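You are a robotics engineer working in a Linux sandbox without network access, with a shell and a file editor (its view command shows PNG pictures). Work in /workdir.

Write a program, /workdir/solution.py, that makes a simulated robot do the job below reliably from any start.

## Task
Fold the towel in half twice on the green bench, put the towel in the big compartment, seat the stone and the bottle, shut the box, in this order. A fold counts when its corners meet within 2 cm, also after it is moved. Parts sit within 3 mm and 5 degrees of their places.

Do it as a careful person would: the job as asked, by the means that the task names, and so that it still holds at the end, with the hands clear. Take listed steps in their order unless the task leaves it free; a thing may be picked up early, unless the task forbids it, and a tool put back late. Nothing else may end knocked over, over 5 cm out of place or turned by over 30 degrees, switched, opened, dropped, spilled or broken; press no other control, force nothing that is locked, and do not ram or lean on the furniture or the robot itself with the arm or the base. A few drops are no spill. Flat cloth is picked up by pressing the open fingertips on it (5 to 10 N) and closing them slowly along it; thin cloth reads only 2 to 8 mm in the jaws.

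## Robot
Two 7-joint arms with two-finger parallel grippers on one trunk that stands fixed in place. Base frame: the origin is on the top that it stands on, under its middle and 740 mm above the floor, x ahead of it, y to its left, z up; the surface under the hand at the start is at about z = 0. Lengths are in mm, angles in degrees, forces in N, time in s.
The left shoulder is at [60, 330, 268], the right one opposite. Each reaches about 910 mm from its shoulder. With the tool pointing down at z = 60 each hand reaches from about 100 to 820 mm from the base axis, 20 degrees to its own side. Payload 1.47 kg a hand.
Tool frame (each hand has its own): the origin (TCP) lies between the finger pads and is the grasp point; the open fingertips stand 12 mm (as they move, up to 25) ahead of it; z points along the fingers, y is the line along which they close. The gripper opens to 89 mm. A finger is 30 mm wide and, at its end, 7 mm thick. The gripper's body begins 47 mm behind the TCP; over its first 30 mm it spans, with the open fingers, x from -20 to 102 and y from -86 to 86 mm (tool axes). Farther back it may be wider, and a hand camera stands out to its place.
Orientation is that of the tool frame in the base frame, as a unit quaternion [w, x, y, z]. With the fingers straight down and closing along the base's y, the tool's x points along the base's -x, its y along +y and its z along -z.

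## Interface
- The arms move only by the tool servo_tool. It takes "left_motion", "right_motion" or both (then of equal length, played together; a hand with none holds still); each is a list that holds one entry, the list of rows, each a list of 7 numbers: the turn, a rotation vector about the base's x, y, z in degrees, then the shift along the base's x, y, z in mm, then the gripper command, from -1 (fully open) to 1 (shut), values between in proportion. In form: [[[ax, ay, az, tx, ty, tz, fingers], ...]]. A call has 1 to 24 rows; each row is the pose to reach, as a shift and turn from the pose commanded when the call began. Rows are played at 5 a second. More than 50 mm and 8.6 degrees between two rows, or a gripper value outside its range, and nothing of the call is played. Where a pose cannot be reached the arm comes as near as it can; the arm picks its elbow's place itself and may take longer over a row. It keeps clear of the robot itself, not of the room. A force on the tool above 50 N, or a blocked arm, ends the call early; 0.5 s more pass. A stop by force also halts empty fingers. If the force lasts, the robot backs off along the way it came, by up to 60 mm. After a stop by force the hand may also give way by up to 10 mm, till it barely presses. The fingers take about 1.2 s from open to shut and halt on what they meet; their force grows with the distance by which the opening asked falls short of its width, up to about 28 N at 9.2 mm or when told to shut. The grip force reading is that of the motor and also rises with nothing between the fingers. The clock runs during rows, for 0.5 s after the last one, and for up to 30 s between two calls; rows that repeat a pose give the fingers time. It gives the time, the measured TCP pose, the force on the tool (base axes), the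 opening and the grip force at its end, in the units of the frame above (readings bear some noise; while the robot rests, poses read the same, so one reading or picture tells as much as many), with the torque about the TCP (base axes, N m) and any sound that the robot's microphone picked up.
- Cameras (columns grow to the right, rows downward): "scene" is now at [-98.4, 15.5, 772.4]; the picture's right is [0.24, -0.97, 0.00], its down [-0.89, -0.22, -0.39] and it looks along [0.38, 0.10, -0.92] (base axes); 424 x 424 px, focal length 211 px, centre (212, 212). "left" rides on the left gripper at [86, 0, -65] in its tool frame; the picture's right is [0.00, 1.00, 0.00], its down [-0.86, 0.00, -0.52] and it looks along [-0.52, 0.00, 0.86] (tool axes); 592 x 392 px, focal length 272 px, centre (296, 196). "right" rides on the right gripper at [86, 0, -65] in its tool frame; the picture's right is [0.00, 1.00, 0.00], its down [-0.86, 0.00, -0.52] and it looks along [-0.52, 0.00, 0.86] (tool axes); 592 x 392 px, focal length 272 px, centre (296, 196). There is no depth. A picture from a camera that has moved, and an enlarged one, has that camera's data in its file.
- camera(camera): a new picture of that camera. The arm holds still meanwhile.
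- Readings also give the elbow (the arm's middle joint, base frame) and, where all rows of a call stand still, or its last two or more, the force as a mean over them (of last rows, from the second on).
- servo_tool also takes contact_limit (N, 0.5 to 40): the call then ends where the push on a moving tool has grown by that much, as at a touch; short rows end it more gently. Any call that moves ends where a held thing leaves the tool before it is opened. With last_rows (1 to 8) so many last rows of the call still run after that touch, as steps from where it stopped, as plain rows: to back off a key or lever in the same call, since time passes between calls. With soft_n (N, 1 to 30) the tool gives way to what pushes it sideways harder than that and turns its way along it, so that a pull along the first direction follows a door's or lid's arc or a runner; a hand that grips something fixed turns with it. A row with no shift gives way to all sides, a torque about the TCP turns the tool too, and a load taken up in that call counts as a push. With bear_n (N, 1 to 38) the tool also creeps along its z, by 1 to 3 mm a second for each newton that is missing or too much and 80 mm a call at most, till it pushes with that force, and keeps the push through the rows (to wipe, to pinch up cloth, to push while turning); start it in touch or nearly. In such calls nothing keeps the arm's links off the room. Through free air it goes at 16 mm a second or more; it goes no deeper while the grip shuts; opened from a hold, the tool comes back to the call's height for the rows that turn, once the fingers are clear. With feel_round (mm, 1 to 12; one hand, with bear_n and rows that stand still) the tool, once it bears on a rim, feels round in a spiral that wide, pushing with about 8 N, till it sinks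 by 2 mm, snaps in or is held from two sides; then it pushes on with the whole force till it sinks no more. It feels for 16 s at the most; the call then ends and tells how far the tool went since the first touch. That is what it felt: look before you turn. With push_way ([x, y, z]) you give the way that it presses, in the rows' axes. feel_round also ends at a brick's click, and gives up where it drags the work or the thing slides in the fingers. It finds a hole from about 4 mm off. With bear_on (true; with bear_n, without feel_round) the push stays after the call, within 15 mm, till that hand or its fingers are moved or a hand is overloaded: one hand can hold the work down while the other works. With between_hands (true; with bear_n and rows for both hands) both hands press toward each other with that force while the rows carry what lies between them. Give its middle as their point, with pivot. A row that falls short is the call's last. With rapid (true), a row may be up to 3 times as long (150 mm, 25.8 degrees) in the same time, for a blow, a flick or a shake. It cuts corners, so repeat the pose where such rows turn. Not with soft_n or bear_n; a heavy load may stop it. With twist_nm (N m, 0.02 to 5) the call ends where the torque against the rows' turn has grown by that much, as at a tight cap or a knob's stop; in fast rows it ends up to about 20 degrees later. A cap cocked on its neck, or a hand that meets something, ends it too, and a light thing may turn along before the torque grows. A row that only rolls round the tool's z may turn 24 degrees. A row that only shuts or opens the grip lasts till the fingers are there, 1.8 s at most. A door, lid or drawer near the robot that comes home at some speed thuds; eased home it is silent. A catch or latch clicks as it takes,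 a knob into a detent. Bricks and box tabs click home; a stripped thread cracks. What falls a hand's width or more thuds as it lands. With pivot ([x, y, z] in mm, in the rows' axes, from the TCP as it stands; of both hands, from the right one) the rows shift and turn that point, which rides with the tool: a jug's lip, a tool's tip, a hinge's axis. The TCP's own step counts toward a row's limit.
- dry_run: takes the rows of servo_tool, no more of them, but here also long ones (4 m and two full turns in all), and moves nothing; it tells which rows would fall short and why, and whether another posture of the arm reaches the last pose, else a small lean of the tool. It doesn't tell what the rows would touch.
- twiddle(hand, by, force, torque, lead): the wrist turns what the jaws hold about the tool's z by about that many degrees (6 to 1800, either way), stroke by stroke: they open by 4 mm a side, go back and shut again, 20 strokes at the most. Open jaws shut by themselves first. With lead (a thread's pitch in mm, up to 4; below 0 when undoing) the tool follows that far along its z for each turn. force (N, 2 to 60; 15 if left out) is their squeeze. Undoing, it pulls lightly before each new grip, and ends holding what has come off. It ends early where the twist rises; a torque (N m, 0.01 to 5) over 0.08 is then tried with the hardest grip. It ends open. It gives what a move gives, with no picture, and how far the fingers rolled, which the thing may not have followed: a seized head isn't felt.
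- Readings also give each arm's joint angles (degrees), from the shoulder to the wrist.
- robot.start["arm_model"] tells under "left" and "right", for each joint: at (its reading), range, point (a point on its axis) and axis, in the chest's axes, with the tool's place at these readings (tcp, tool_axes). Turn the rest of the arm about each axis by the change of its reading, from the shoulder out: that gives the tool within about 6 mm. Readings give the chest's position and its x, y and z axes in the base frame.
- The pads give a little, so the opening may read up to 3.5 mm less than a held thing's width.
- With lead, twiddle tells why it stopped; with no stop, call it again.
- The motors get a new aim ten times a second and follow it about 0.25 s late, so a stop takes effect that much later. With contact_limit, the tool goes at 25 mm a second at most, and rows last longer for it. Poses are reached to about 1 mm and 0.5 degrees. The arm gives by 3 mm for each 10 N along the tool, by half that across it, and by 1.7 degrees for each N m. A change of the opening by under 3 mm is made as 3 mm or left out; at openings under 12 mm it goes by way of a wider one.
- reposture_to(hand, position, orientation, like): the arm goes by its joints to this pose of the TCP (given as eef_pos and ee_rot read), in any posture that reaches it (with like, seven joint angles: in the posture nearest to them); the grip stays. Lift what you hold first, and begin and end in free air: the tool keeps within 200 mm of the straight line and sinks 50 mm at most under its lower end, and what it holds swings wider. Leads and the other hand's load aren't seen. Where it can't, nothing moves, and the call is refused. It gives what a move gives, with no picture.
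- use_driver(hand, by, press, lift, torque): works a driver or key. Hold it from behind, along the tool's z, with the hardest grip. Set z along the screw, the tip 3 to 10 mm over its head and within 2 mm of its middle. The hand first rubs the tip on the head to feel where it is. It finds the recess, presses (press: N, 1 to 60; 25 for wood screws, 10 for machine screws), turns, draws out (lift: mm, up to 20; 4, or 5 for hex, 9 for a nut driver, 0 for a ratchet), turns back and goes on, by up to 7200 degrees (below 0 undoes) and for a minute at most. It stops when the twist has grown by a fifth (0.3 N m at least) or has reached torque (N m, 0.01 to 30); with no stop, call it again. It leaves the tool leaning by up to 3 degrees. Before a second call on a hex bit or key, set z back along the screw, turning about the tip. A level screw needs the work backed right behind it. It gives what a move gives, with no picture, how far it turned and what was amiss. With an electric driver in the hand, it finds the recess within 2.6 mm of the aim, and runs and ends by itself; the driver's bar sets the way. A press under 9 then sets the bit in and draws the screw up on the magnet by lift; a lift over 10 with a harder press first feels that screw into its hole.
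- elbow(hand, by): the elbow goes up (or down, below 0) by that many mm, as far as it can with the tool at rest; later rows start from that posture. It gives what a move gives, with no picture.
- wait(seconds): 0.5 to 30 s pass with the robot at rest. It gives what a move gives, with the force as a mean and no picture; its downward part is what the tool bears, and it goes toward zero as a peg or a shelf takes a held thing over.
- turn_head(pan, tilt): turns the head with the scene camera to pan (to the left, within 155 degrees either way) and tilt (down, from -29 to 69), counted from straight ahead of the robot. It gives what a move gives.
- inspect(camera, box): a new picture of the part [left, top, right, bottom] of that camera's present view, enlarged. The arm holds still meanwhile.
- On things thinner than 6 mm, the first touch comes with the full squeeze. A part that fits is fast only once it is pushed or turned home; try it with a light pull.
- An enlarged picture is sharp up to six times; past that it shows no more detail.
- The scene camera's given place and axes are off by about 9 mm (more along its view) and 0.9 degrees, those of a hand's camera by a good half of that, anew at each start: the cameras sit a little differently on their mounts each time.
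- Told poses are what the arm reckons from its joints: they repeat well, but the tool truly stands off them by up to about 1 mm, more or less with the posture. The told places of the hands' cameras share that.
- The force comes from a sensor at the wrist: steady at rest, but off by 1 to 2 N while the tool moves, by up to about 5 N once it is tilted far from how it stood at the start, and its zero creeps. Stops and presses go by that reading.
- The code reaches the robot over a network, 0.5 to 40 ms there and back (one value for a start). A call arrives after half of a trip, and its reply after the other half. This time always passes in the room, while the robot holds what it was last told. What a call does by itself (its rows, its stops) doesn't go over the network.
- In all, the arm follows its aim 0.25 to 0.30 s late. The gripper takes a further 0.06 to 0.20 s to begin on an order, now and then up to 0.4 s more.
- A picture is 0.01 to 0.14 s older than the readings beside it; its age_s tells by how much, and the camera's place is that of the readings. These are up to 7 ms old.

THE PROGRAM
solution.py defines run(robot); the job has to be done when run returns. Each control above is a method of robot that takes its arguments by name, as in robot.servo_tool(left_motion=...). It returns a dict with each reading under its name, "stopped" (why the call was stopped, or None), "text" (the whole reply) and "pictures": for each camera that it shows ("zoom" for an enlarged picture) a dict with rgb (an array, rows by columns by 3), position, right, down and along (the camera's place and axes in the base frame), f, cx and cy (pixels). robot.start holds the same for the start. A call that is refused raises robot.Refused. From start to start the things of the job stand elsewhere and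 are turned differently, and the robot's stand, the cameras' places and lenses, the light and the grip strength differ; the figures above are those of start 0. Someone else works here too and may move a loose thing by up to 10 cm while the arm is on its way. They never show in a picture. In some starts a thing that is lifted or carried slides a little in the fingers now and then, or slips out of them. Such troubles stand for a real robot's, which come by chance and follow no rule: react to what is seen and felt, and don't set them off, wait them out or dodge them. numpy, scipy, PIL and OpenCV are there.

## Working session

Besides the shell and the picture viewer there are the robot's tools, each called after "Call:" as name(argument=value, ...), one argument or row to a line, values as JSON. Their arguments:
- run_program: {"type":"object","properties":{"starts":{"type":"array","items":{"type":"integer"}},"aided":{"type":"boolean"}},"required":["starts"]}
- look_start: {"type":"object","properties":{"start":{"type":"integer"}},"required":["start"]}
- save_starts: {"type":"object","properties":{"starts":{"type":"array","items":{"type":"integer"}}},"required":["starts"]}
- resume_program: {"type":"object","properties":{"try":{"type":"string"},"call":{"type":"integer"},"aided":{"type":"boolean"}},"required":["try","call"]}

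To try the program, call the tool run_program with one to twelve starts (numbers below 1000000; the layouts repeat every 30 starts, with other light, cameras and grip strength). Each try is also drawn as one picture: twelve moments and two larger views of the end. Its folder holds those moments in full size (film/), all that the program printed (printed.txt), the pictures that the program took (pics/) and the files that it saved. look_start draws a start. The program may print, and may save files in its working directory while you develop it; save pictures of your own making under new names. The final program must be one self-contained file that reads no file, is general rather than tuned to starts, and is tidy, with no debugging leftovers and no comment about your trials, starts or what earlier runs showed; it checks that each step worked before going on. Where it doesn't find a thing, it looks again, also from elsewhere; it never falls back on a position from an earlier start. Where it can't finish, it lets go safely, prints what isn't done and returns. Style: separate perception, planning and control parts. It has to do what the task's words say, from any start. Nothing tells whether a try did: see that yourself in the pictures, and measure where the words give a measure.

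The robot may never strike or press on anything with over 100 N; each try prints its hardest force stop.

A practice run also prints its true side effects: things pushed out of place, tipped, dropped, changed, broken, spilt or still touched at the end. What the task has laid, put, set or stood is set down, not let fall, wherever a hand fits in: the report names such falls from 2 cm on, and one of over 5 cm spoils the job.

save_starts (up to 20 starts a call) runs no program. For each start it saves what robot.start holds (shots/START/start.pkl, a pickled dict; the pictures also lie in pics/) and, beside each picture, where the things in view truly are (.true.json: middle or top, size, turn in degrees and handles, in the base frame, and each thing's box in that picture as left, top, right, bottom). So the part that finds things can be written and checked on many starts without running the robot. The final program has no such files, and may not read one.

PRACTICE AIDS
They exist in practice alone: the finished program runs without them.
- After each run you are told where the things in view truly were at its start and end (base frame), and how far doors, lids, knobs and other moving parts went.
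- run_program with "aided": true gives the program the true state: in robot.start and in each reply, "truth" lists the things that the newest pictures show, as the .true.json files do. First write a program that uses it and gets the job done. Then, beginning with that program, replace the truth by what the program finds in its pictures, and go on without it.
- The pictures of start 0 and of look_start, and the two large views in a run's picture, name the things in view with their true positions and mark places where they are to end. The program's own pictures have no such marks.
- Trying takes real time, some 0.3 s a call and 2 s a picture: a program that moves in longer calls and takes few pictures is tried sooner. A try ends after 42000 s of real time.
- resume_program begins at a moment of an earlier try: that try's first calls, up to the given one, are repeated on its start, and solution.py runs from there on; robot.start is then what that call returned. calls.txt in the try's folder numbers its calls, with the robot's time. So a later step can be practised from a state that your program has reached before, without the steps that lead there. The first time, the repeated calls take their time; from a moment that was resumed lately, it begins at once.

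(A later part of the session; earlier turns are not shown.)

View /workdir/runs/041_start19/strip.png

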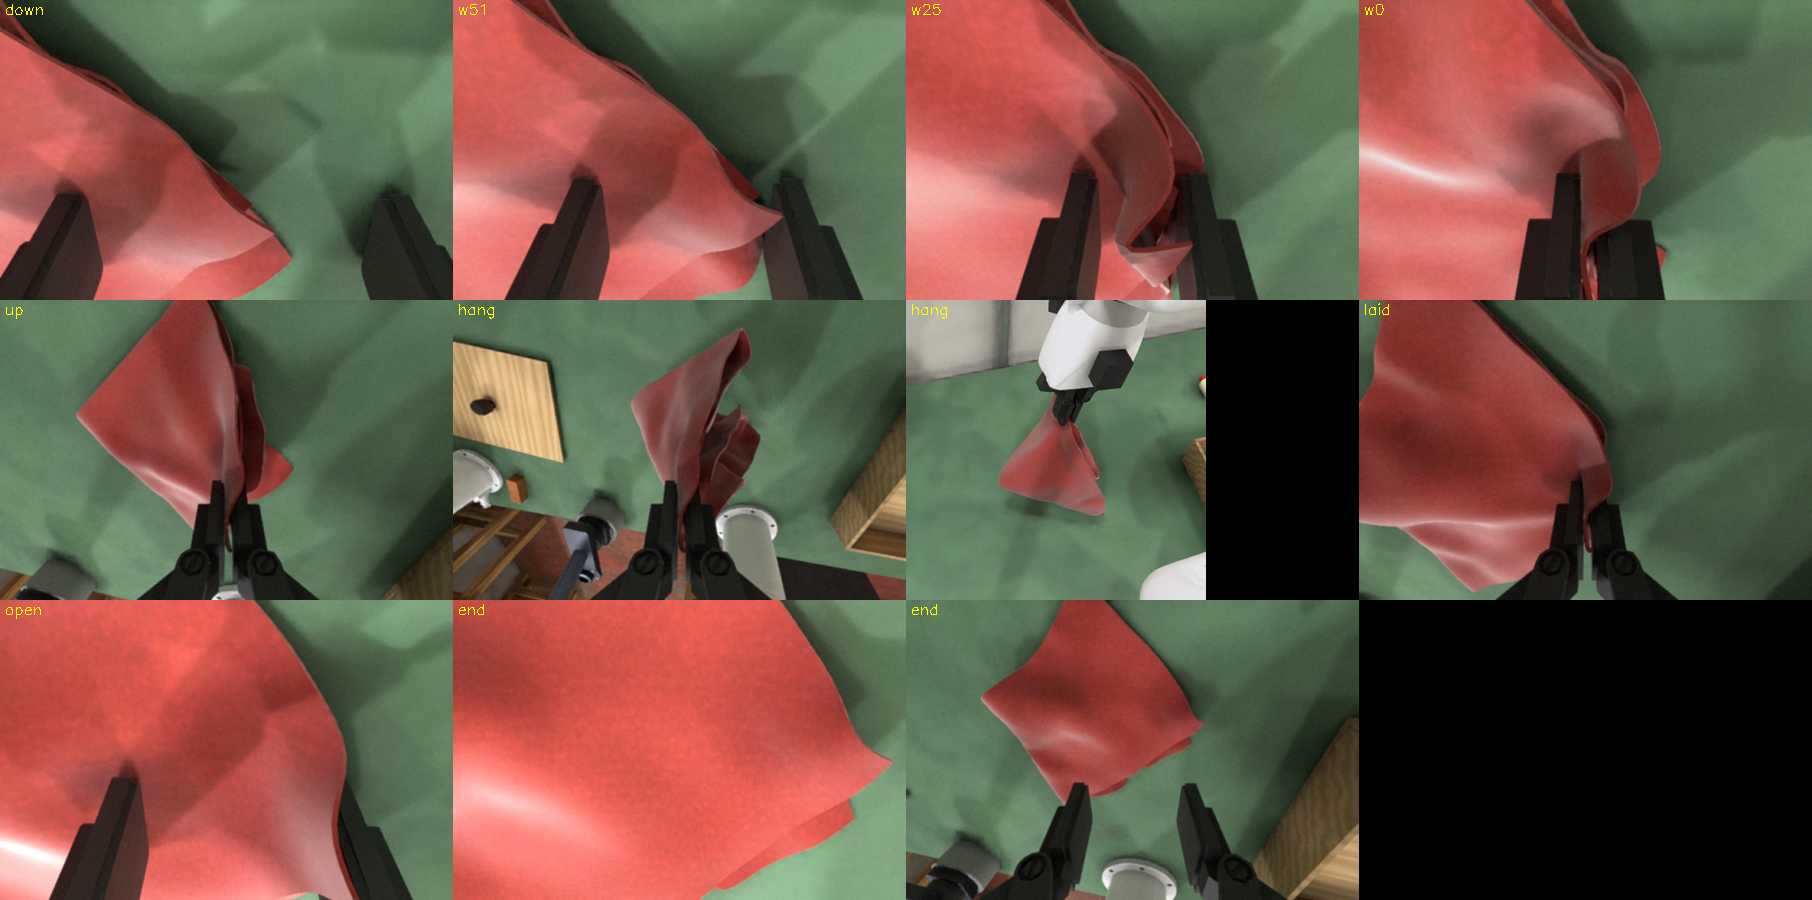

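View /workdir/runs/042_start19/strip.png

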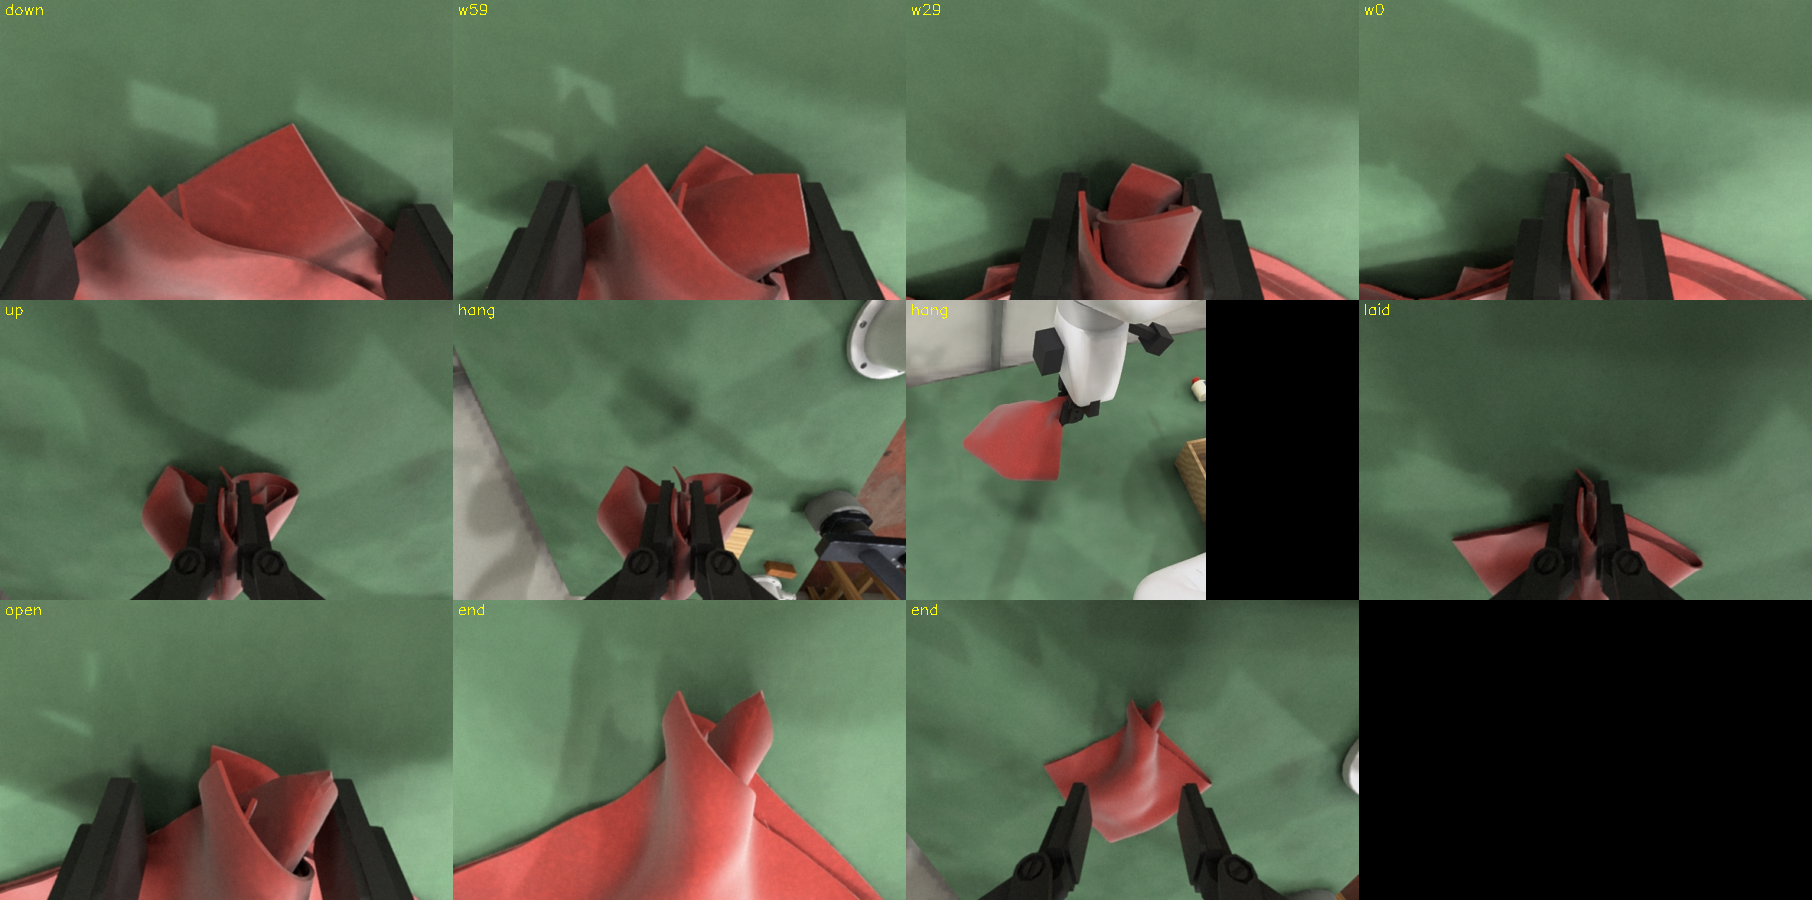

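```bash
cd /workdir && cat > dev/e2.py <<'E'
def run(robot):
  try:
    V = pop_variant(); print(V)
    place, (stroke, station) = restore(robot, V.get('state', '039_start19/s143.pkl')); arms = place.arms
    T = place.towel = Towel([place.eyes.look(V.get('cam', 'right'))], place.bench)
    K = KK(); R = T.prism; m = K[:, :2].mean(0); cs = R.corners(); c = cs[norm(cs - m).argmin()]
    diag = R.yaw + 45 + 90 * np.round((heading(R.centre - c) - R.yaw - 45) / 90)
    ref = np.r_[m, diag]; tw('start', ref)
    if V.get('at'): diag += V['at']; m = T.outline[(T.outline @ direction(diag)).argmin()]
    tip = np.r_[m, diag]
    W = V.get('W', 88.); turned = V.get('turned', 90.)
    def pose(jaw, w, z=0., along=0., lean=0.):
        f = placed(tip, V['inset'] + along, 0., turned)
        return replace(jaw, lean=lean * jaw.side).pose(np.r_[f, z, 0], max(w, 3.))
    jaws = [Jaw(h, s) for h in (V.get('cam', 'right'),) for s in (1, -1)]
    jaw = max(jaws, key=lambda j: float(arm_margin(j.hand, upright_posture(j.hand, pose(j, W)), place.room.without('towel'), 56.))); hand = jaw.hand
    print(jaw)
    def scene(tag):
        p = place.eyes.last['scene'].project(arms.pose(hand).point + at_height(70 * direction(diag), -40.)).astype(int); snap(place, 'scene', [int(x) for x in (*(p - 45), *(p + 45))], tag); tw(tag, ref)
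    place.eyes.look('scene')
    arms.grip({hand: W}); place.travel(hand, pose(jaw, W, 90.))
    arms.move({hand: pose(jaw, W, 40.)}, settle=1)
    arms.move({hand: pose(jaw, W, 6.)}, step=6., contact_limit=6.)
    w = V.get('shut', 0.)
    ws = np.r_[[W] * 4, np.linspace(W, w, 9)[1:], w]
    arms.play({hand: [arms.aim[hand]] * len(ws)}, {hand: ws}, bear_n=V.get('F', 5.))
    snap(place, hand, None, 'bit'); tw(f'w{arms.width(hand)} {arms.force(hand)}', ref)
    L = V.get('lean', 0.)
    arms.move({hand: pose(jaw, w, 180., 0., L)}, step=20., settle=1); scene('hang')
    arms.move({hand: pose(jaw, w, 90., 0., L)}, step=20.); scene('low')
    arms.move({hand: pose(jaw, w, 3., -V.get('back', 20.))}, step=15., settle=1); scene('laid')
    arms.grip({hand: 70.})
    arms.shift(hand, 130 * UP, step=20.); snap(place, hand, None, 'end'); scene('end')
  except Exception: print(traceback.format_exc()[-600:])
E
echo '[{"at":180,"inset":26},{"at":90,"inset":26},{"at":-90,"inset":26}]' > dev/queue.json; python3 dev/build.py dev/tail.py dev/res.py dev/e2.py
```

```text
(no output)
```

Call:
resume_program(
  try="039_start19",
  call=143,
  aided=true,
)

```text
start 19: the program ran to its end; ended at 377 s after 18 calls; force stops 0; side effects: none; picture: runs/044_start19/film.png
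truly, at the start (base frame, mm): towel middle [291.0, -171.0, 14.0], its own corners [[273.0, -173.0, 1.0], [237.0, -217.0, 13.0], [243.0, -240.0, 10.0], [372.0, -79.0, 1.0]], 30% lying open; green bench top [314.0, -164.0, 0.0], turned -87.0 degrees; cleaning kit box middle [255.0, -574.0, 31.0], turned -89.0 degrees; oilstone middle [37.0, 219.0, 13.0], turned 171.0 degrees; dropper bottle middle [377.0, -21.0, 23.0], turned -50.0 degrees; kit box lid middle [258.0, 199.0, 20.0], turned 176.0 degrees
truly, at the end (base frame, mm): towel middle [362.0, -203.0, 17.0], its own corners [[332.0, -260.0, 3.0], [361.0, -236.0, 1.0], [394.0, -295.0, 2.0], [371.0, -254.0, 2.0]], 21% lying open; green bench top [314.0, -164.0, 0.0], turned -87.0 degrees; big compartment top [224.0, -575.0, 6.0], turned -89.0 degrees; cleaning kit box middle [255.0, -574.0, 31.0], turned -89.0 degrees; oilstone middle [37.0, 219.0, 13.0], turned 171.0 degrees; kit box lid middle [258.0, 199.0, 20.0], turned 176.0 degrees
{'at': 180, 'inset': 26}
TOWEL start open 0.28 top 24.0 [[-9, 13, 1], [6, 17, 5], [-2, -18, 19], [5, -13, 5]] dist [17, 17, 30, 30, 36, 39]
Jaw(hand='right', side=1, lean=0.0)
TOWEL w4.0 [-0.5 -0.8  5.1] open 0.23 top 44.0 [[-5, 17, 1], [11, 25, 1], [4, -9, 16], [8, -10, 3]] dist [14, 18, 29, 31, 35, 38]
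TOWEL hang open 0.11 top 218.0 [[101, 2, 48], [108, -14, 35], [93, -23, 73], [99, -25, 61]] dist [13, 22, 29, 30, 37, 42]
TOWEL low open 0.14 top 127.0 [[89, 11, 3], [103, -16, 1], [54, -38, 3], [80, -20, 1]] dist [24, 31, 32, 33, 54, 61]
TOWEL laid open 0.18 top 48.0 [[79, 14, 3], [100, -17, 1], [40, -44, 1], [81, -25, 1]] dist [21, 38, 40, 45, 66, 70]
TOWEL end open 0.21 top 47.0 [[79, 14, 3], [100, -17, 1], [38, -44, 2], [81, -25, 2]] dist [21, 38, 39, 47, 68, 71]
```

Call:
resume_program(
  try="039_start19",
  call=143,
  aided=true,
)

```text
start 19: the program ran to its end; ended at 380 s after 18 calls; force stops 0; side effects: none; picture: runs/045_start19/film.png
truly, at the start (base frame, mm): towel middle [291.0, -171.0, 14.0], its own corners [[273.0, -173.0, 1.0], [237.0, -217.0, 13.0], [243.0, -240.0, 10.0], [372.0, -79.0, 1.0]], 30% lying open; green bench top [314.0, -164.0, 0.0], turned -87.0 degrees; cleaning kit box middle [255.0, -574.0, 31.0], turned -89.0 degrees; oilstone middle [37.0, 219.0, 13.0], turned 171.0 degrees; dropper bottle middle [377.0, -21.0, 23.0], turned -50.0 degrees; kit box lid middle [258.0, 199.0, 20.0], turned 176.0 degrees
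truly, at the end (base frame, mm): towel middle [377.0, -215.0, 13.0], its own corners [[352.0, -321.0, 1.0], [345.0, -308.0, 1.0], [408.0, -292.0, 2.0], [396.0, -245.0, 16.0]], 26% lying open; green bench top [314.0, -164.0, 0.0], turned -87.0 degrees; big compartment top [224.0, -575.0, 6.0], turned -89.0 degrees; cleaning kit box middle [255.0, -574.0, 31.0], turned -89.0 degrees; oilstone middle [37.0, 219.0, 13.0], turned 171.0 degrees; dropper bottle middle [532.0, -574.0, 14.0], turned -85.0 degrees; kit box lid middle [258.0, 199.0, 20.0], turned 176.0 degrees
{'at': 90, 'inset': 26}
TOWEL start open 0.28 top 24.0 [[-9, 13, 1], [6, 17, 5], [-2, -18, 19], [5, -13, 5]] dist [17, 17, 30, 30, 36, 39]
Jaw(hand='right', side=1, lean=0.0)
TOWEL w4.3 [-1.7 -1.1  6.4] open 0.23 top 36.0 [[3, -18, 1], [12, 1, 1], [24, -53, 24], [25, -40, 5]] dist [21, 23, 31, 43, 46, 59]
TOWEL hang open 0.15 top 204.0 [[11, 7, 1], [27, 16, 1], [65, -74, 110], [70, -49, 115]] dist [19, 26, 138, 140, 146, 146]
TOWEL low open 0.22 top 114.0 [[15, 7, 1], [28, 15, 1], [74, -70, 13], [94, -41, 19]] dist [16, 36, 89, 94, 98, 98]
TOWEL laid open 0.23 top 46.0 [[17, -1, 1], [29, 6, 1], [54, -72, 2], [88, -52, 16]] dist [14, 42, 80, 82, 84, 89]
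TOWEL end open 0.26 top 46.0 [[17, 0, 1], [30, 6, 1], [40, -58, 2], [88, -51, 16]] dist [15, 50, 63, 65, 82, 89]
```

Call:
resume_program(
  try="039_start19",
  call=143,
  aided=true,
)

```text
start 19: the program ran to its end; ended at 379 s after 18 calls; force stops 0; side effects: none; picture: runs/046_start19/film.png
truly, at the start (base frame, mm): towel middle [291.0, -171.0, 14.0], its own corners [[273.0, -173.0, 1.0], [237.0, -217.0, 13.0], [243.0, -240.0, 10.0], [372.0, -79.0, 1.0]], 30% lying open; green bench top [314.0, -164.0, 0.0], turned -87.0 degrees; cleaning kit box middle [255.0, -574.0, 31.0], turned -89.0 degrees; oilstone middle [37.0, 219.0, 13.0], turned 171.0 degrees; dropper bottle middle [377.0, -21.0, 23.0], turned -50.0 degrees; kit box lid middle [258.0, 199.0, 20.0], turned 176.0 degrees
truly, at the end (base frame, mm): towel middle [303.0, -237.0, 15.0], its own corners [[282.0, -307.0, 1.0], [277.0, -311.0, 2.0], [326.0, -331.0, 1.0], [306.0, -305.0, 1.0]], 22% lying open; green bench top [314.0, -164.0, 0.0], turned -87.0 degrees; big compartment top [224.0, -575.0, 6.0], turned -89.0 degrees; cleaning kit box middle [255.0, -574.0, 31.0], turned -89.0 degrees; oilstone middle [37.0, 219.0, 13.0], turned 171.0 degrees; dropper bottle middle [532.0, -574.0, 14.0], turned -85.0 degrees; kit box lid middle [258.0, 199.0, 20.0], turned 176.0 degrees
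{'at': -90, 'inset': 26}
TOWEL start open 0.28 top 24.0 [[-9, 13, 1], [6, 17, 5], [-2, -18, 19], [5, -13, 5]] dist [17, 17, 30, 30, 36, 39]
Jaw(hand='right', side=1, lean=0.0)
TOWEL w6.5 [ 0.4 -1.   4.7] open 0.22 top 38.0 [[9, 38, 1], [29, 43, 1], [6, 9, 10], [15, 9, 1]] dist [13, 20, 30, 30, 37, 42]
TOWEL hang open 0.13 top 210.0 [[70, 92, 113], [86, 85, 138], [37, 71, 110], [51, 70, 112]] dist [13, 29, 31, 39, 46, 58]
TOWEL low open 0.15 top 120.0 [[68, 80, 14], [83, 81, 44], [40, 60, 17], [51, 59, 19]] dist [12, 27, 33, 35, 46, 55]
TOWEL laid open 0.19 top 54.0 [[41, 72, 1], [37, 79, 2], [11, 34, 1], [39, 48, 1]] dist [7, 24, 30, 32, 49, 52]
TOWEL end open 0.22 top 48.0 [[37, 69, 1], [34, 74, 2], [9, 27, 1], [37, 45, 1]] dist [6, 24, 30, 33, 50, 53]
```

```bash
cd /workdir; cat > dev/cat.py <<'E'
import sys,cv2,numpy as np,glob
ims=[cv2.imread(glob.glob(f'/workdir/runs/{r}_start*/strip.png')[0]) for r in sys.argv[1:]]
w=max(i.shape[1] for i in ims); im=np.vstack([np.pad(i,((0,0),(0,w-i.shape[1]),(0,0))) for i in ims])
k=min(1,1400/im.shape[0],1500/im.shape[1]); cv2.imwrite('/workdir/dev/m.png',cv2.resize(im,None,fx=k,fy=k,interpolation=cv2.INTER_AREA))
E
python3 dev/cat.py 044 045 046
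```

```text
(no output)
```

View /workdir/dev/m.png

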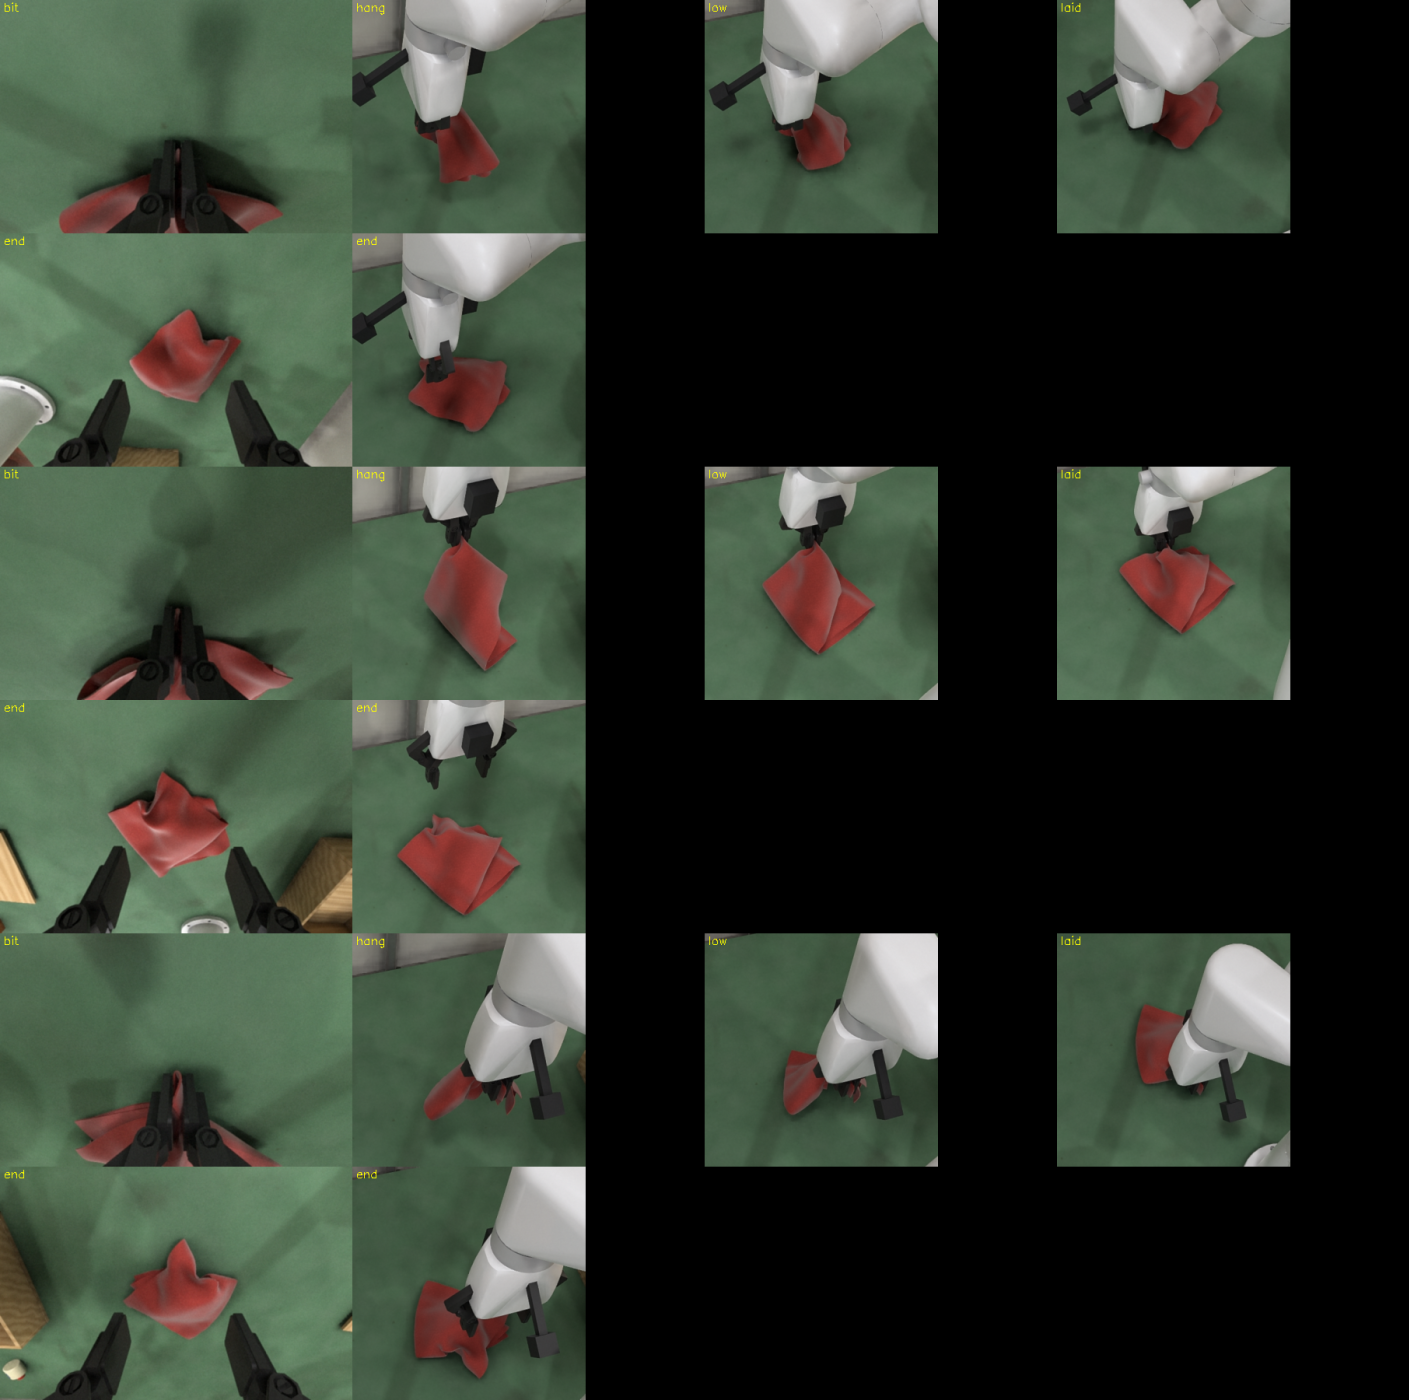

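```bash
cd /workdir && cat > dev/e3.py <<'E'
def bite2(f, course, approach, V):
    arms, place = f.arms, f.place
    W = V.get('W', 48.); base = course.carry[0].copy(); d0 = V.get('inner', 41.) - W / 2 - 17
    def st(w, z):
        s = base.copy(); s[:, :3] = placed(base[:, :3], d0 + V.get('anchor', 0.) * (W - w) / 2); s[:, 3] = z
        s[:, 4] = min(np.degrees(np.arctan2(V.get('h', 3.), w + 7)), V.get('maxtilt', 8)); return s
    place.rest(other(approach[0][0])); place.rise(approach[0][0])
    arms.grip({hand: W for hand, _ in approach})
    for hand, joints in approach: place.go(hand, joints)
    f.stance = course.stance
    arms.move(f._poses(st(W, 56.), W), step=20.0, settle=1)
    arms.move(f._poses(st(W, 6.), W), step=6.0, contact_limit=6.0)
    ws = np.r_[[W] * 4, np.linspace(W, V.get('shut', 0.), V.get('n', 10) + 1)[1:], V.get('shut', 0.)]
    arms.play({h: [f._poses(st(w, 6.), max(w, 3.))[h] for w in ws] for h in f.hands}, dict.fromkeys(f.hands, ws), bear_n=V.get('F', 6.))
    f.state = st(0., 6.); arms.move(f._poses(f.state), settle=1)
def run(robot):
  try:
    V = pop_variant(); print(V)
    place, (stroke, station) = restore(robot, V.get('state', '039_start19/s121.pkl')); arms = place.arms
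    T = place.towel = Towel([place.eyes.look(V.get('cam', 'right'))], place.bench)
    f = Folder(place, Packer(place))
    course, approach = f._choose(folded_holds(T, stroke, station)); st = course.station; b = course.carry[0][:, :3].mean(0)
    tw('start', b)
    bite2(f, course, approach, V); h = f.hands[0]
    snap(place, h, None, 'bit'); tw(f'bit {[arms.width(h) for h in f.hands]}', b)
    f._glide(course.carry[1:], 32.0, settle=2); tw('hang', st)
    f._glide(course.lay[:1], 24.0, settle=1); tw('far', st)
    f._glide(course.lay[1:2], 24.0, settle=1); snap(place, h, None, 'mid'); tw('mid', st)
    K = KK(); low = K[K[:, 2].argsort()[:2], :2].mean(0); side = -np.sign(sum(course.stroke.offsets))
    st = placed(np.r_[low, st[2]], 0., -side * HALF_SIDE / 2)
    landing = course.lay[-1].copy(); landing[:, :3] = [placed(st, V.get('land', 29.), o + V.get('aside', 0.) * side) for o in course.stroke.offsets]
    f._glide([np.c_[placed(landing, 20.0), landing[:, 3:] + [33.0, 0]], landing], 20., settle=1); snap(place, h, None, 'landed'); tw('landed', st)
    f.let_go(V.get('rel', 56.)); snap(place, h, None, 'end'); tw('end', st)
    place.find_towel(placed(st, 70.)[:2]); keep(place, course.stroke, st); print('calls', _S['calls'], list(place.eyes.last))
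  except Exception: print(traceback.format_exc()[-600:])
E
echo '[{"anchor":1,"inner":38},{"anchor":1,"inner":28,"W":38},{"anchor":-1,"inner":30,"W":36}]' > dev/queue.json; python3 dev/build.py dev/tail.py dev/res.py dev/e3.py
```

```text
(no output)
```

Call:
resume_program(
  try="039_start19",
  call=121,
  aided=true,
)

```text
start 19: the program ran to its end; ended at 350 s after 25 calls; force stops 0; side effects: none; picture: runs/047_start19/film.png
truly, at the start (base frame, mm): towel middle [291.0, -171.0, 14.0], its own corners [[273.0, -173.0, 1.0], [237.0, -217.0, 13.0], [243.0, -240.0, 10.0], [372.0, -79.0, 1.0]], 30% lying open; green bench top [314.0, -164.0, 0.0], turned -87.0 degrees; cleaning kit box middle [255.0, -574.0, 31.0], turned -89.0 degrees; oilstone middle [37.0, 219.0, 13.0], turned 171.0 degrees; dropper bottle middle [377.0, -21.0, 23.0], turned -50.0 degrees; kit box lid middle [258.0, 199.0, 20.0], turned 176.0 degrees
truly, at the end (base frame, mm): towel middle [340.0, -218.0, 6.0], its own corners [[363.0, -344.0, 1.0], [283.0, -291.0, 1.0], [303.0, -290.0, 15.0], [305.0, -287.0, 6.0]], 30% lying open; green bench top [314.0, -164.0, 0.0], turned -87.0 degrees; big compartment top [224.0, -575.0, 6.0], turned -89.0 degrees; cleaning kit box middle [255.0, -574.0, 31.0], turned -89.0 degrees; oilstone middle [37.0, 219.0, 13.0], turned 171.0 degrees; dropper bottle middle [532.0, -574.0, 14.0], turned -85.0 degrees; kit box lid middle [258.0, 199.0, 20.0], turned 176.0 degrees
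{'anchor': 1, 'inner': 38}
TOWEL start open 0.5 top 19.0 [[287, 82, 2], [283, 93, 1], [-8, 90, 8], [-9, 83, 1]] dist [10, 11, 291, 292, 295, 296]
TOWEL bit [2.9, 2.5] open 0.46 top 29.0 [[293, 78, 2], [289, 89, 1], [29, 84, 29], [19, 85, 12]] dist [11, 20, 263, 266, 271, 275]
TOWEL hang open 0.11 top 307.0 [[-28, 76, 1], [9, 100, 19], [-27, 66, 307], [-28, 70, 291]] dist [16, 48, 276, 290, 292, 306]
TOWEL far open 0.36 top 133.0 [[-8, 68, 1], [76, 102, 1], [214, 68, 133], [201, 62, 115]] dist [23, 91, 173, 193, 238, 258]
TOWEL mid open 0.31 top 101.0 [[-9, 67, 1], [76, 102, 1], [100, 68, 100], [103, 69, 88]] dist [12, 92, 97, 107, 142, 148]
TOWEL landed open 0.29 top 27.0 [[-49, 55, 1], [42, 91, 1], [24, 67, 26], [27, 70, 14]] dist [13, 29, 39, 78, 79, 98]
TOWEL end open 0.3 top 24.0 [[-36, 72, 1], [58, 91, 1], [45, 76, 15], [46, 72, 6]] dist [10, 23, 24, 81, 82, 96]
calls 25 ['right']
```

Call:
resume_program(
  try="039_start19",
  call=121,
  aided=true,
)

```text
start 19: the program ran to its end; ended at 326 s after 11 calls; force stops 0; side effects: shop towel is still touched; picture: runs/048_start19/film.png
truly, at the start (base frame, mm): towel middle [291.0, -171.0, 14.0], its own corners [[273.0, -173.0, 1.0], [237.0, -217.0, 13.0], [243.0, -240.0, 10.0], [372.0, -79.0, 1.0]], 30% lying open; green bench top [314.0, -164.0, 0.0], turned -87.0 degrees; cleaning kit box middle [255.0, -574.0, 31.0], turned -89.0 degrees; oilstone middle [37.0, 219.0, 13.0], turned 171.0 degrees; dropper bottle middle [377.0, -21.0, 23.0], turned -50.0 degrees; kit box lid middle [258.0, 199.0, 20.0], turned 176.0 degrees
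truly, at the end (base frame, mm): towel middle [270.0, -181.0, 18.0], its own corners [[113.0, -146.0, 4.0], [110.0, -160.0, 3.0], [332.0, -296.0, 81.0], [326.0, -290.0, 78.0]], 44% lying open; green bench top [314.0, -164.0, 0.0], turned -87.0 degrees; big compartment top [224.0, -575.0, 6.0], turned -89.0 degrees; cleaning kit box middle [255.0, -574.0, 31.0], turned -89.0 degrees; oilstone middle [37.0, 219.0, 13.0], turned 171.0 degrees; kit box lid middle [258.0, 199.0, 20.0], turned 176.0 degrees
{'anchor': 1, 'inner': 28, 'W': 38}
TOWEL start open 0.5 top 19.0 [[286, 82, 2], [282, 93, 1], [-9, 89, 8], [-10, 82, 1]] dist [10, 11, 291, 292, 295, 296]
TOWEL bit [4.0, 0.0] open 0.46 top 21.0 [[284, 82, 4], [277, 96, 3], [6, 82, 9], [12, 80, 8]] dist [6, 15, 265, 271, 271, 277]
Traceback (most recent call last):
  File "solution.py", line 2277, in run
    f._glide(course.carry[1:], 32.0, settle=2); tw('hang', st)
    ~~~~~~~~^^^^^^^^^^^^^^^^^^^^^^^^^^^^^^^^^^
  File "solution.py", line 2042, in _glide
    touched = self.arms.play({hand: [row[hand] for row in rows] for hand in self.hands}, **options)
  File "solution.py", line 1572, in play
    raise Trouble(stopped or "out of reach")
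<run_path>.Trouble: stopped in row 3 (left hand): the held thing left the tool; the commanded pose is now the measured one
```

Call:
resume_program(
  try="039_start19",
  call=121,
  aided=true,
)

```text
start 19: the program ran to its end; ended at 327 s after 11 calls; force stops 0; side effects: shop towel is still touched; picture: runs/049_start19/film.png
truly, at the start (base frame, mm): towel middle [291.0, -171.0, 14.0], its own corners [[273.0, -173.0, 1.0], [237.0, -217.0, 13.0], [243.0, -240.0, 10.0], [372.0, -79.0, 1.0]], 30% lying open; green bench top [314.0, -164.0, 0.0], turned -87.0 degrees; cleaning kit box middle [255.0, -574.0, 31.0], turned -89.0 degrees; oilstone middle [37.0, 219.0, 13.0], turned 171.0 degrees; dropper bottle middle [377.0, -21.0, 23.0], turned -50.0 degrees; kit box lid middle [258.0, 199.0, 20.0], turned 176.0 degrees
truly, at the end (base frame, mm): towel middle [282.0, -179.0, 10.0], its own corners [[121.0, -147.0, 4.0], [118.0, -162.0, 3.0], [344.0, -316.0, 72.0], [367.0, -322.0, 1.0]], 50% lying open; green bench top [314.0, -164.0, 0.0], turned -87.0 degrees; big compartment top [224.0, -575.0, 6.0], turned -89.0 degrees; cleaning kit box middle [255.0, -574.0, 31.0], turned -89.0 degrees; oilstone middle [37.0, 219.0, 13.0], turned 171.0 degrees; kit box lid middle [258.0, 199.0, 20.0], turned 176.0 degrees
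{'anchor': -1, 'inner': 30, 'W': 36}
TOWEL start open 0.5 top 19.0 [[286, 82, 2], [282, 93, 1], [-9, 89, 8], [-10, 82, 1]] dist [10, 11, 291, 292, 295, 296]
TOWEL bit [2.5, 0.0] open 0.5 top 25.0 [[276, 77, 4], [270, 90, 3], [-19, 83, 25], [-17, 79, 12]] dist [14, 14, 288, 290, 294, 296]
Traceback (most recent call last):
  File "solution.py", line 2277, in run
    f._glide(course.carry[1:], 32.0, settle=2); tw('hang', st)
    ~~~~~~~~^^^^^^^^^^^^^^^^^^^^^^^^^^^^^^^^^^
  File "solution.py", line 2042, in _glide
    touched = self.arms.play({hand: [row[hand] for row in rows] for hand in self.hands}, **options)
  File "solution.py", line 1572, in play
    raise Trouble(stopped or "out of reach")
<run_path>.Trouble: stopped in row 3 (left hand): the held thing left the tool; the commanded pose is now the measured one
```

```bash
cd /workdir; python3 dev/cat.py 047 048 049
```

```text
(no output)
```

View /workdir/dev/m.png

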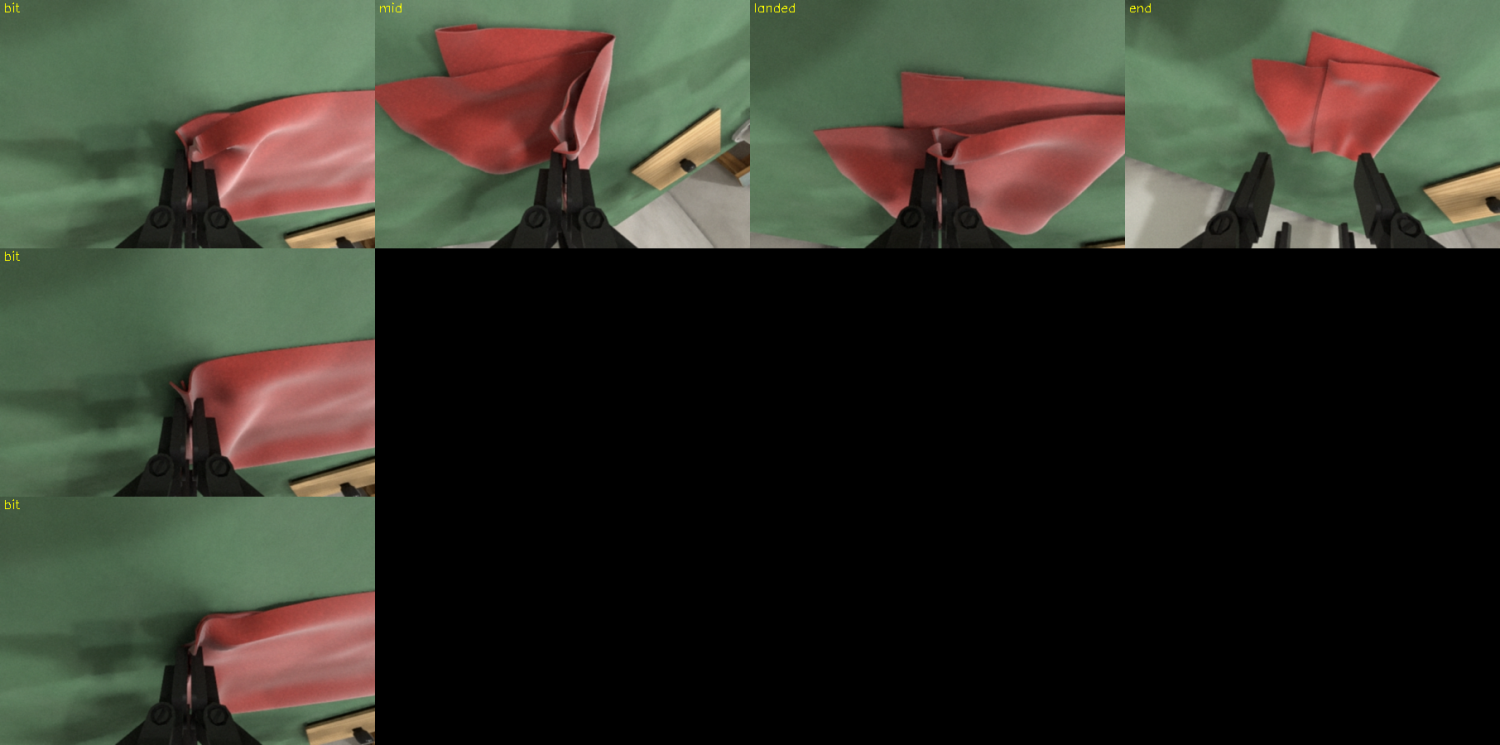

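```bash
cd /workdir && cat > dev/e4.py <<'E'
def run(robot):
  try:
    V = pop_variant(); print(V)
    place, (stroke, station) = restore(robot, V.get('state', '039_start19/s121.pkl')); arms = place.arms
    T = place.towel = Towel([place.eyes.look(V.get('cam', 'right'))], place.bench)
    K = KK(); near, far = ([2, 3], [0, 1])[::V.get('end', 1)]
    a, b = K[near, :2].mean(0), K[far, :2].mean(0); ref = np.r_[a, heading(b - a)]; L = norm(b - a)
    side = np.sign((T.prism.centre - a) @ left_of(b - a)); y = side * V.get('inset', 50.); out = placed(ref, L)
    W, inner = V.get('W', 48.), V.get('inner', 38.)
    def pose(jaw, along, z, tilt=0., w=3., y=y): return jaw.pose(np.r_[placed(ref, along, y), z, tilt], max(w, 3.))
    def bp(jaw, w, z): return pose(jaw, inner - W / 2 + V.get('anchor', 1.) * (W - w) / 2, z, min(np.degrees(np.arctan2(3., w + 7)), 8), w)
    room = place.room.without('towel'); et = V.get('tilt', 0.)
    def score(j):
        q = upright_posture(j.hand, bp(j, W, 0.))
        if np.isnan(q).any(): return -999
        return arm_margin(j.hand, follow(j.hand, q, [pose(j, s * L, 90 * np.sin(np.pi * s) + 10, et * s) for s in np.linspace(0.1, .95, 12)]), room, 30.).min()
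    jaw = max([Jaw(h, s) for h in HANDS for s in (1, -1)], key=score); hand = jaw.hand; print(jaw, score(jaw), side)
    tw('start', out)
    place.rest(other(hand)); arms.grip({hand: W}); place.travel(hand, bp(jaw, W, 90.))
    arms.move({hand: bp(jaw, W, 40.)}, settle=1); arms.move({hand: bp(jaw, W, 6.)}, step=6., contact_limit=6.)
    ws = np.r_[[W] * 4, np.linspace(W, 0, 11)[1:], 0]
    arms.play({hand: [bp(jaw, w, 6.) for w in ws]}, {hand: ws}, bear_n=V.get('F', 6.))
    snap(place, hand, None, 'bit'); tw(f'bit {arms.width(hand)}', out)
    a0 = inner - W / 2 + V.get('anchor', 1.) * W / 2; a1 = L - V.get('land', 30.); H = V.get('H', 105.)
    def arc(s): return pose(jaw, a0 + (a1 - a0) * (1 - np.cos(np.pi * s)) / 2, 8 + H * np.sin(np.pi * s) ** V.get('pow', 1.4), et * s)
    arms.play({hand: [arc(s) for s in np.linspace(0, .5, 11)[1:]]}); tw('apex', out)
    arms.play({hand: [arc(s) for s in np.linspace(.5, .8, 7)[1:]]}); snap(place, hand, None, 'late'); tw('late', out)
    arms.play({hand: [arc(s) for s in np.linspace(.8, 1, 6)[1:]]}); snap(place, hand, None, 'landed'); tw('landed', out)
    ws = np.linspace(0, V.get('rel', 50.), 6)[1:]
    arms.play({hand: [pose(jaw, a1 + V.get('fwd', 0.) * w, 8 + abs(np.sin(np.radians(et))) * w / 2, et, w) for w in ws]}, {hand: ws}); tw('open', out)
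    arms.shift(hand, -100 * arms.aim[hand].axes[:, 2], step=15.); snap(place, hand, None, 'end'); tw('end', out)
    place.find_towel(placed(out, -70., side * 70.)[:2]); keep(place, stroke, station); print('calls', _S['calls'])
  except Exception: print(traceback.format_exc()[-300:])
E
echo '[{"end":1},{"end":-1},{"end":-1,"tilt":-35,"inset":35}]' > dev/queue.json; python3 dev/build.py dev/tail.py dev/res.py dev/e4.py
```

```text
(no output)
```

Call:
resume_program(
  try="039_start19",
  call=121,
  aided=true,
)

```text
start 19: the program ran to its end; ended at 338 s after 20 calls; force stops 0; side effects: none; picture: runs/050_start19/film.png
truly, at the start (base frame, mm): towel middle [291.0, -171.0, 14.0], its own corners [[273.0, -173.0, 1.0], [237.0, -217.0, 13.0], [243.0, -240.0, 10.0], [372.0, -79.0, 1.0]], 30% lying open; green bench top [314.0, -164.0, 0.0], turned -87.0 degrees; cleaning kit box middle [255.0, -574.0, 31.0], turned -89.0 degrees; oilstone middle [37.0, 219.0, 13.0], turned 171.0 degrees; dropper bottle middle [377.0, -21.0, 23.0], turned -50.0 degrees; kit box lid middle [258.0, 199.0, 20.0], turned 176.0 degrees
truly, at the end (base frame, mm): towel middle [224.0, -145.0, 8.0], its own corners [[127.0, -158.0, 1.0], [122.0, -169.0, 3.0], [120.0, -162.0, 20.0], [167.0, -177.0, 8.0]], 27% lying open; green bench top [314.0, -164.0, 0.0], turned -87.0 degrees; big compartment top [224.0, -575.0, 6.0], turned -89.0 degrees; cleaning kit box middle [255.0, -574.0, 31.0], turned -89.0 degrees; oilstone middle [37.0, 219.0, 13.0], turned 171.0 degrees; dropper bottle middle [532.0, -574.0, 14.0], turned -85.0 degrees; kit box lid middle [258.0, 199.0, 20.0], turned 176.0 degrees
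{'end': 1}
Jaw(hand='left', side=-1, lean=0.0) 64.31414790966447 -1.0
TOWEL start open 0.5 top 19.0 [[2, -5, 2], [-2, 5, 1], [-293, 3, 8], [-294, -3, 1]] dist [10, 11, 291, 292, 295, 296]
TOWEL bit 3.6 open 0.46 top 23.0 [[1, -6, 3], [-2, 6, 3], [-264, 4, 8], [-264, -13, 5]] dist [13, 18, 262, 262, 265, 266]
TOWEL apex open 0.32 top 131.0 [[1, -6, 3], [-2, 6, 3], [-155, 2, 119], [-147, -8, 93]] dist [13, 29, 171, 173, 191, 194]
TOWEL late open 0.27 top 80.0 [[1, -6, 3], [-2, 6, 3], [-57, 3, 64], [-52, -9, 36]] dist [13, 31, 62, 63, 82, 85]
TOWEL landed open 0.26 top 49.0 [[0, -6, 1], [-1, 6, 3], [-18, 4, 16], [-45, -16, 13]] dist [12, 21, 25, 34, 47, 50]
TOWEL open open 0.26 top 48.0 [[-21, -6, 1], [-21, 6, 2], [-34, 5, 9], [-69, -13, 7]] dist [12, 15, 19, 39, 49, 51]
TOWEL end open 0.27 top 47.0 [[-20, -5, 1], [-22, 6, 3], [-16, 2, 20], [-64, -12, 8]] dist [12, 18, 21, 45, 46, 51]
calls 20
```

Call:
resume_program(
  try="039_start19",
  call=121,
  aided=true,
)

```text
start 19: the program ran to its end; ended at 338 s after 21 calls; force stops 0; side effects: none; picture: runs/051_start19/film.png
truly, at the start (base frame, mm): towel middle [291.0, -171.0, 14.0], its own corners [[273.0, -173.0, 1.0], [237.0, -217.0, 13.0], [243.0, -240.0, 10.0], [372.0, -79.0, 1.0]], 30% lying open; green bench top [314.0, -164.0, 0.0], turned -87.0 degrees; cleaning kit box middle [255.0, -574.0, 31.0], turned -89.0 degrees; oilstone middle [37.0, 219.0, 13.0], turned 171.0 degrees; dropper bottle middle [377.0, -21.0, 23.0], turned -50.0 degrees; kit box lid middle [258.0, 199.0, 20.0], turned 176.0 degrees
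truly, at the end (base frame, mm): towel middle [334.0, -220.0, 7.0], its own corners [[349.0, -299.0, 21.0], [376.0, -325.0, 11.0], [348.0, -323.0, 1.0], [353.0, -312.0, 1.0]], 26% lying open; green bench top [314.0, -164.0, 0.0], turned -87.0 degrees; big compartment top [224.0, -575.0, 6.0], turned -89.0 degrees; cleaning kit box middle [255.0, -574.0, 31.0], turned -89.0 degrees; oilstone middle [37.0, 219.0, 13.0], turned 171.0 degrees; dropper bottle middle [532.0, -574.0, 14.0], turned -85.0 degrees; kit box lid middle [258.0, 199.0, 20.0], turned 176.0 degrees
{'end': -1}
Jaw(hand='left', side=1, lean=0.0) 52.23890927788469 1.0
TOWEL start open 0.5 top 19.0 [[-295, 5, 2], [-292, -5, 1], [-1, -3, 8], [1, 3, 1]] dist [10, 11, 291, 292, 295, 296]
TOWEL bit 4.0 open 0.46 top 23.0 [[-268, 13, 2], [-283, 17, 1], [-2, -4, 3], [2, 4, 1]] dist [9, 16, 267, 269, 282, 285]
TOWEL apex open 0.3 top 134.0 [[-155, 14, 113], [-170, 18, 114], [-2, -4, 3], [2, 4, 1]] dist [9, 16, 190, 193, 203, 206]
TOWEL late open 0.25 top 80.0 [[-63, 13, 58], [-79, 18, 59], [-2, -4, 2], [2, 4, 1]] dist [9, 16, 85, 87, 98, 100]
TOWEL landed open 0.25 top 35.0 [[-41, 13, 15], [-54, 15, 11], [4, -7, 2], [2, 4, 1]] dist [11, 14, 45, 50, 57, 62]
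TOWEL open open 0.25 top 35.0 [[-24, 12, 20], [-36, 5, 29], [2, -9, 1], [0, 3, 1]] dist [12, 17, 32, 39, 46, 49]
TOWEL end open 0.26 top 36.0 [[-11, 11, 21], [26, 5, 11], [2, -9, 1], [0, 3, 1]] dist [12, 24, 28, 30, 31, 39]
calls 21
```

Call:
resume_program(
  try="039_start19",
  call=121,
  aided=true,
)

```text
start 19: the program ran to its end; ended at 316 s after 8 calls; force stops 0; side effects: shop towel is still touched; picture: runs/052_start19/film.png
truly, at the start (base frame, mm): towel middle [291.0, -171.0, 14.0], its own corners [[273.0, -173.0, 1.0], [237.0, -217.0, 13.0], [243.0, -240.0, 10.0], [372.0, -79.0, 1.0]], 30% lying open; green bench top [314.0, -164.0, 0.0], turned -87.0 degrees; cleaning kit box middle [255.0, -574.0, 31.0], turned -89.0 degrees; oilstone middle [37.0, 219.0, 13.0], turned 171.0 degrees; dropper bottle middle [377.0, -21.0, 23.0], turned -50.0 degrees; kit box lid middle [258.0, 199.0, 20.0], turned 176.0 degrees
truly, at the end (base frame, mm): towel middle [271.0, -175.0, 5.0], its own corners [[144.0, -165.0, 2.0], [130.0, -164.0, 8.0], [348.0, -317.0, 5.0], [355.0, -312.0, 1.0]], 45% lying open; green bench top [314.0, -164.0, 0.0], turned -87.0 degrees; cleaning kit box middle [255.0, -574.0, 31.0], turned -89.0 degrees; oilstone middle [37.0, 219.0, 13.0], turned 171.0 degrees; dropper bottle middle [532.0, -574.0, 14.0], turned -85.0 degrees; kit box lid middle [258.0, 199.0, 20.0], turned 176.0 degrees
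{'end': -1, 'tilt': -35, 'inset': 35}
Jaw(hand='right', side=1, lean=0.0) -5.258399330348425 1.0
TOWEL start open 0.5 top 19.0 [[-295, 5, 2], [-292, -5, 1], [-1, -3, 8], [1, 3, 1]] dist [10, 11, 291, 292, 295, 296]
TOWEL bit 4.0 open 0.45 top 25.0 [[-256, 9, 2], [-268, 2, 8], [-2, -4, 5], [2, 4, 1]] dist [9, 15, 254, 257, 266, 269]
n np.linspace(0, .5, 11)[1:]]}); tw('apex', out)
    ~~~~~~~~~^^^^^^^^^^^^^^^^^^^^^^^^^^^^^^^^^^^^^^^^^^^^^^^^^^^^^^
  File "solution.py", line 1561, in play
    raise Trouble(f"a move was refused: {refusal}")
<run_path>.Trouble: a move was refused: row 1 steps farther than a row can; nothing moved
```

```bash
cd /workdir; python3 dev/cat.py 050 051 052
```

```text
(no output)
```

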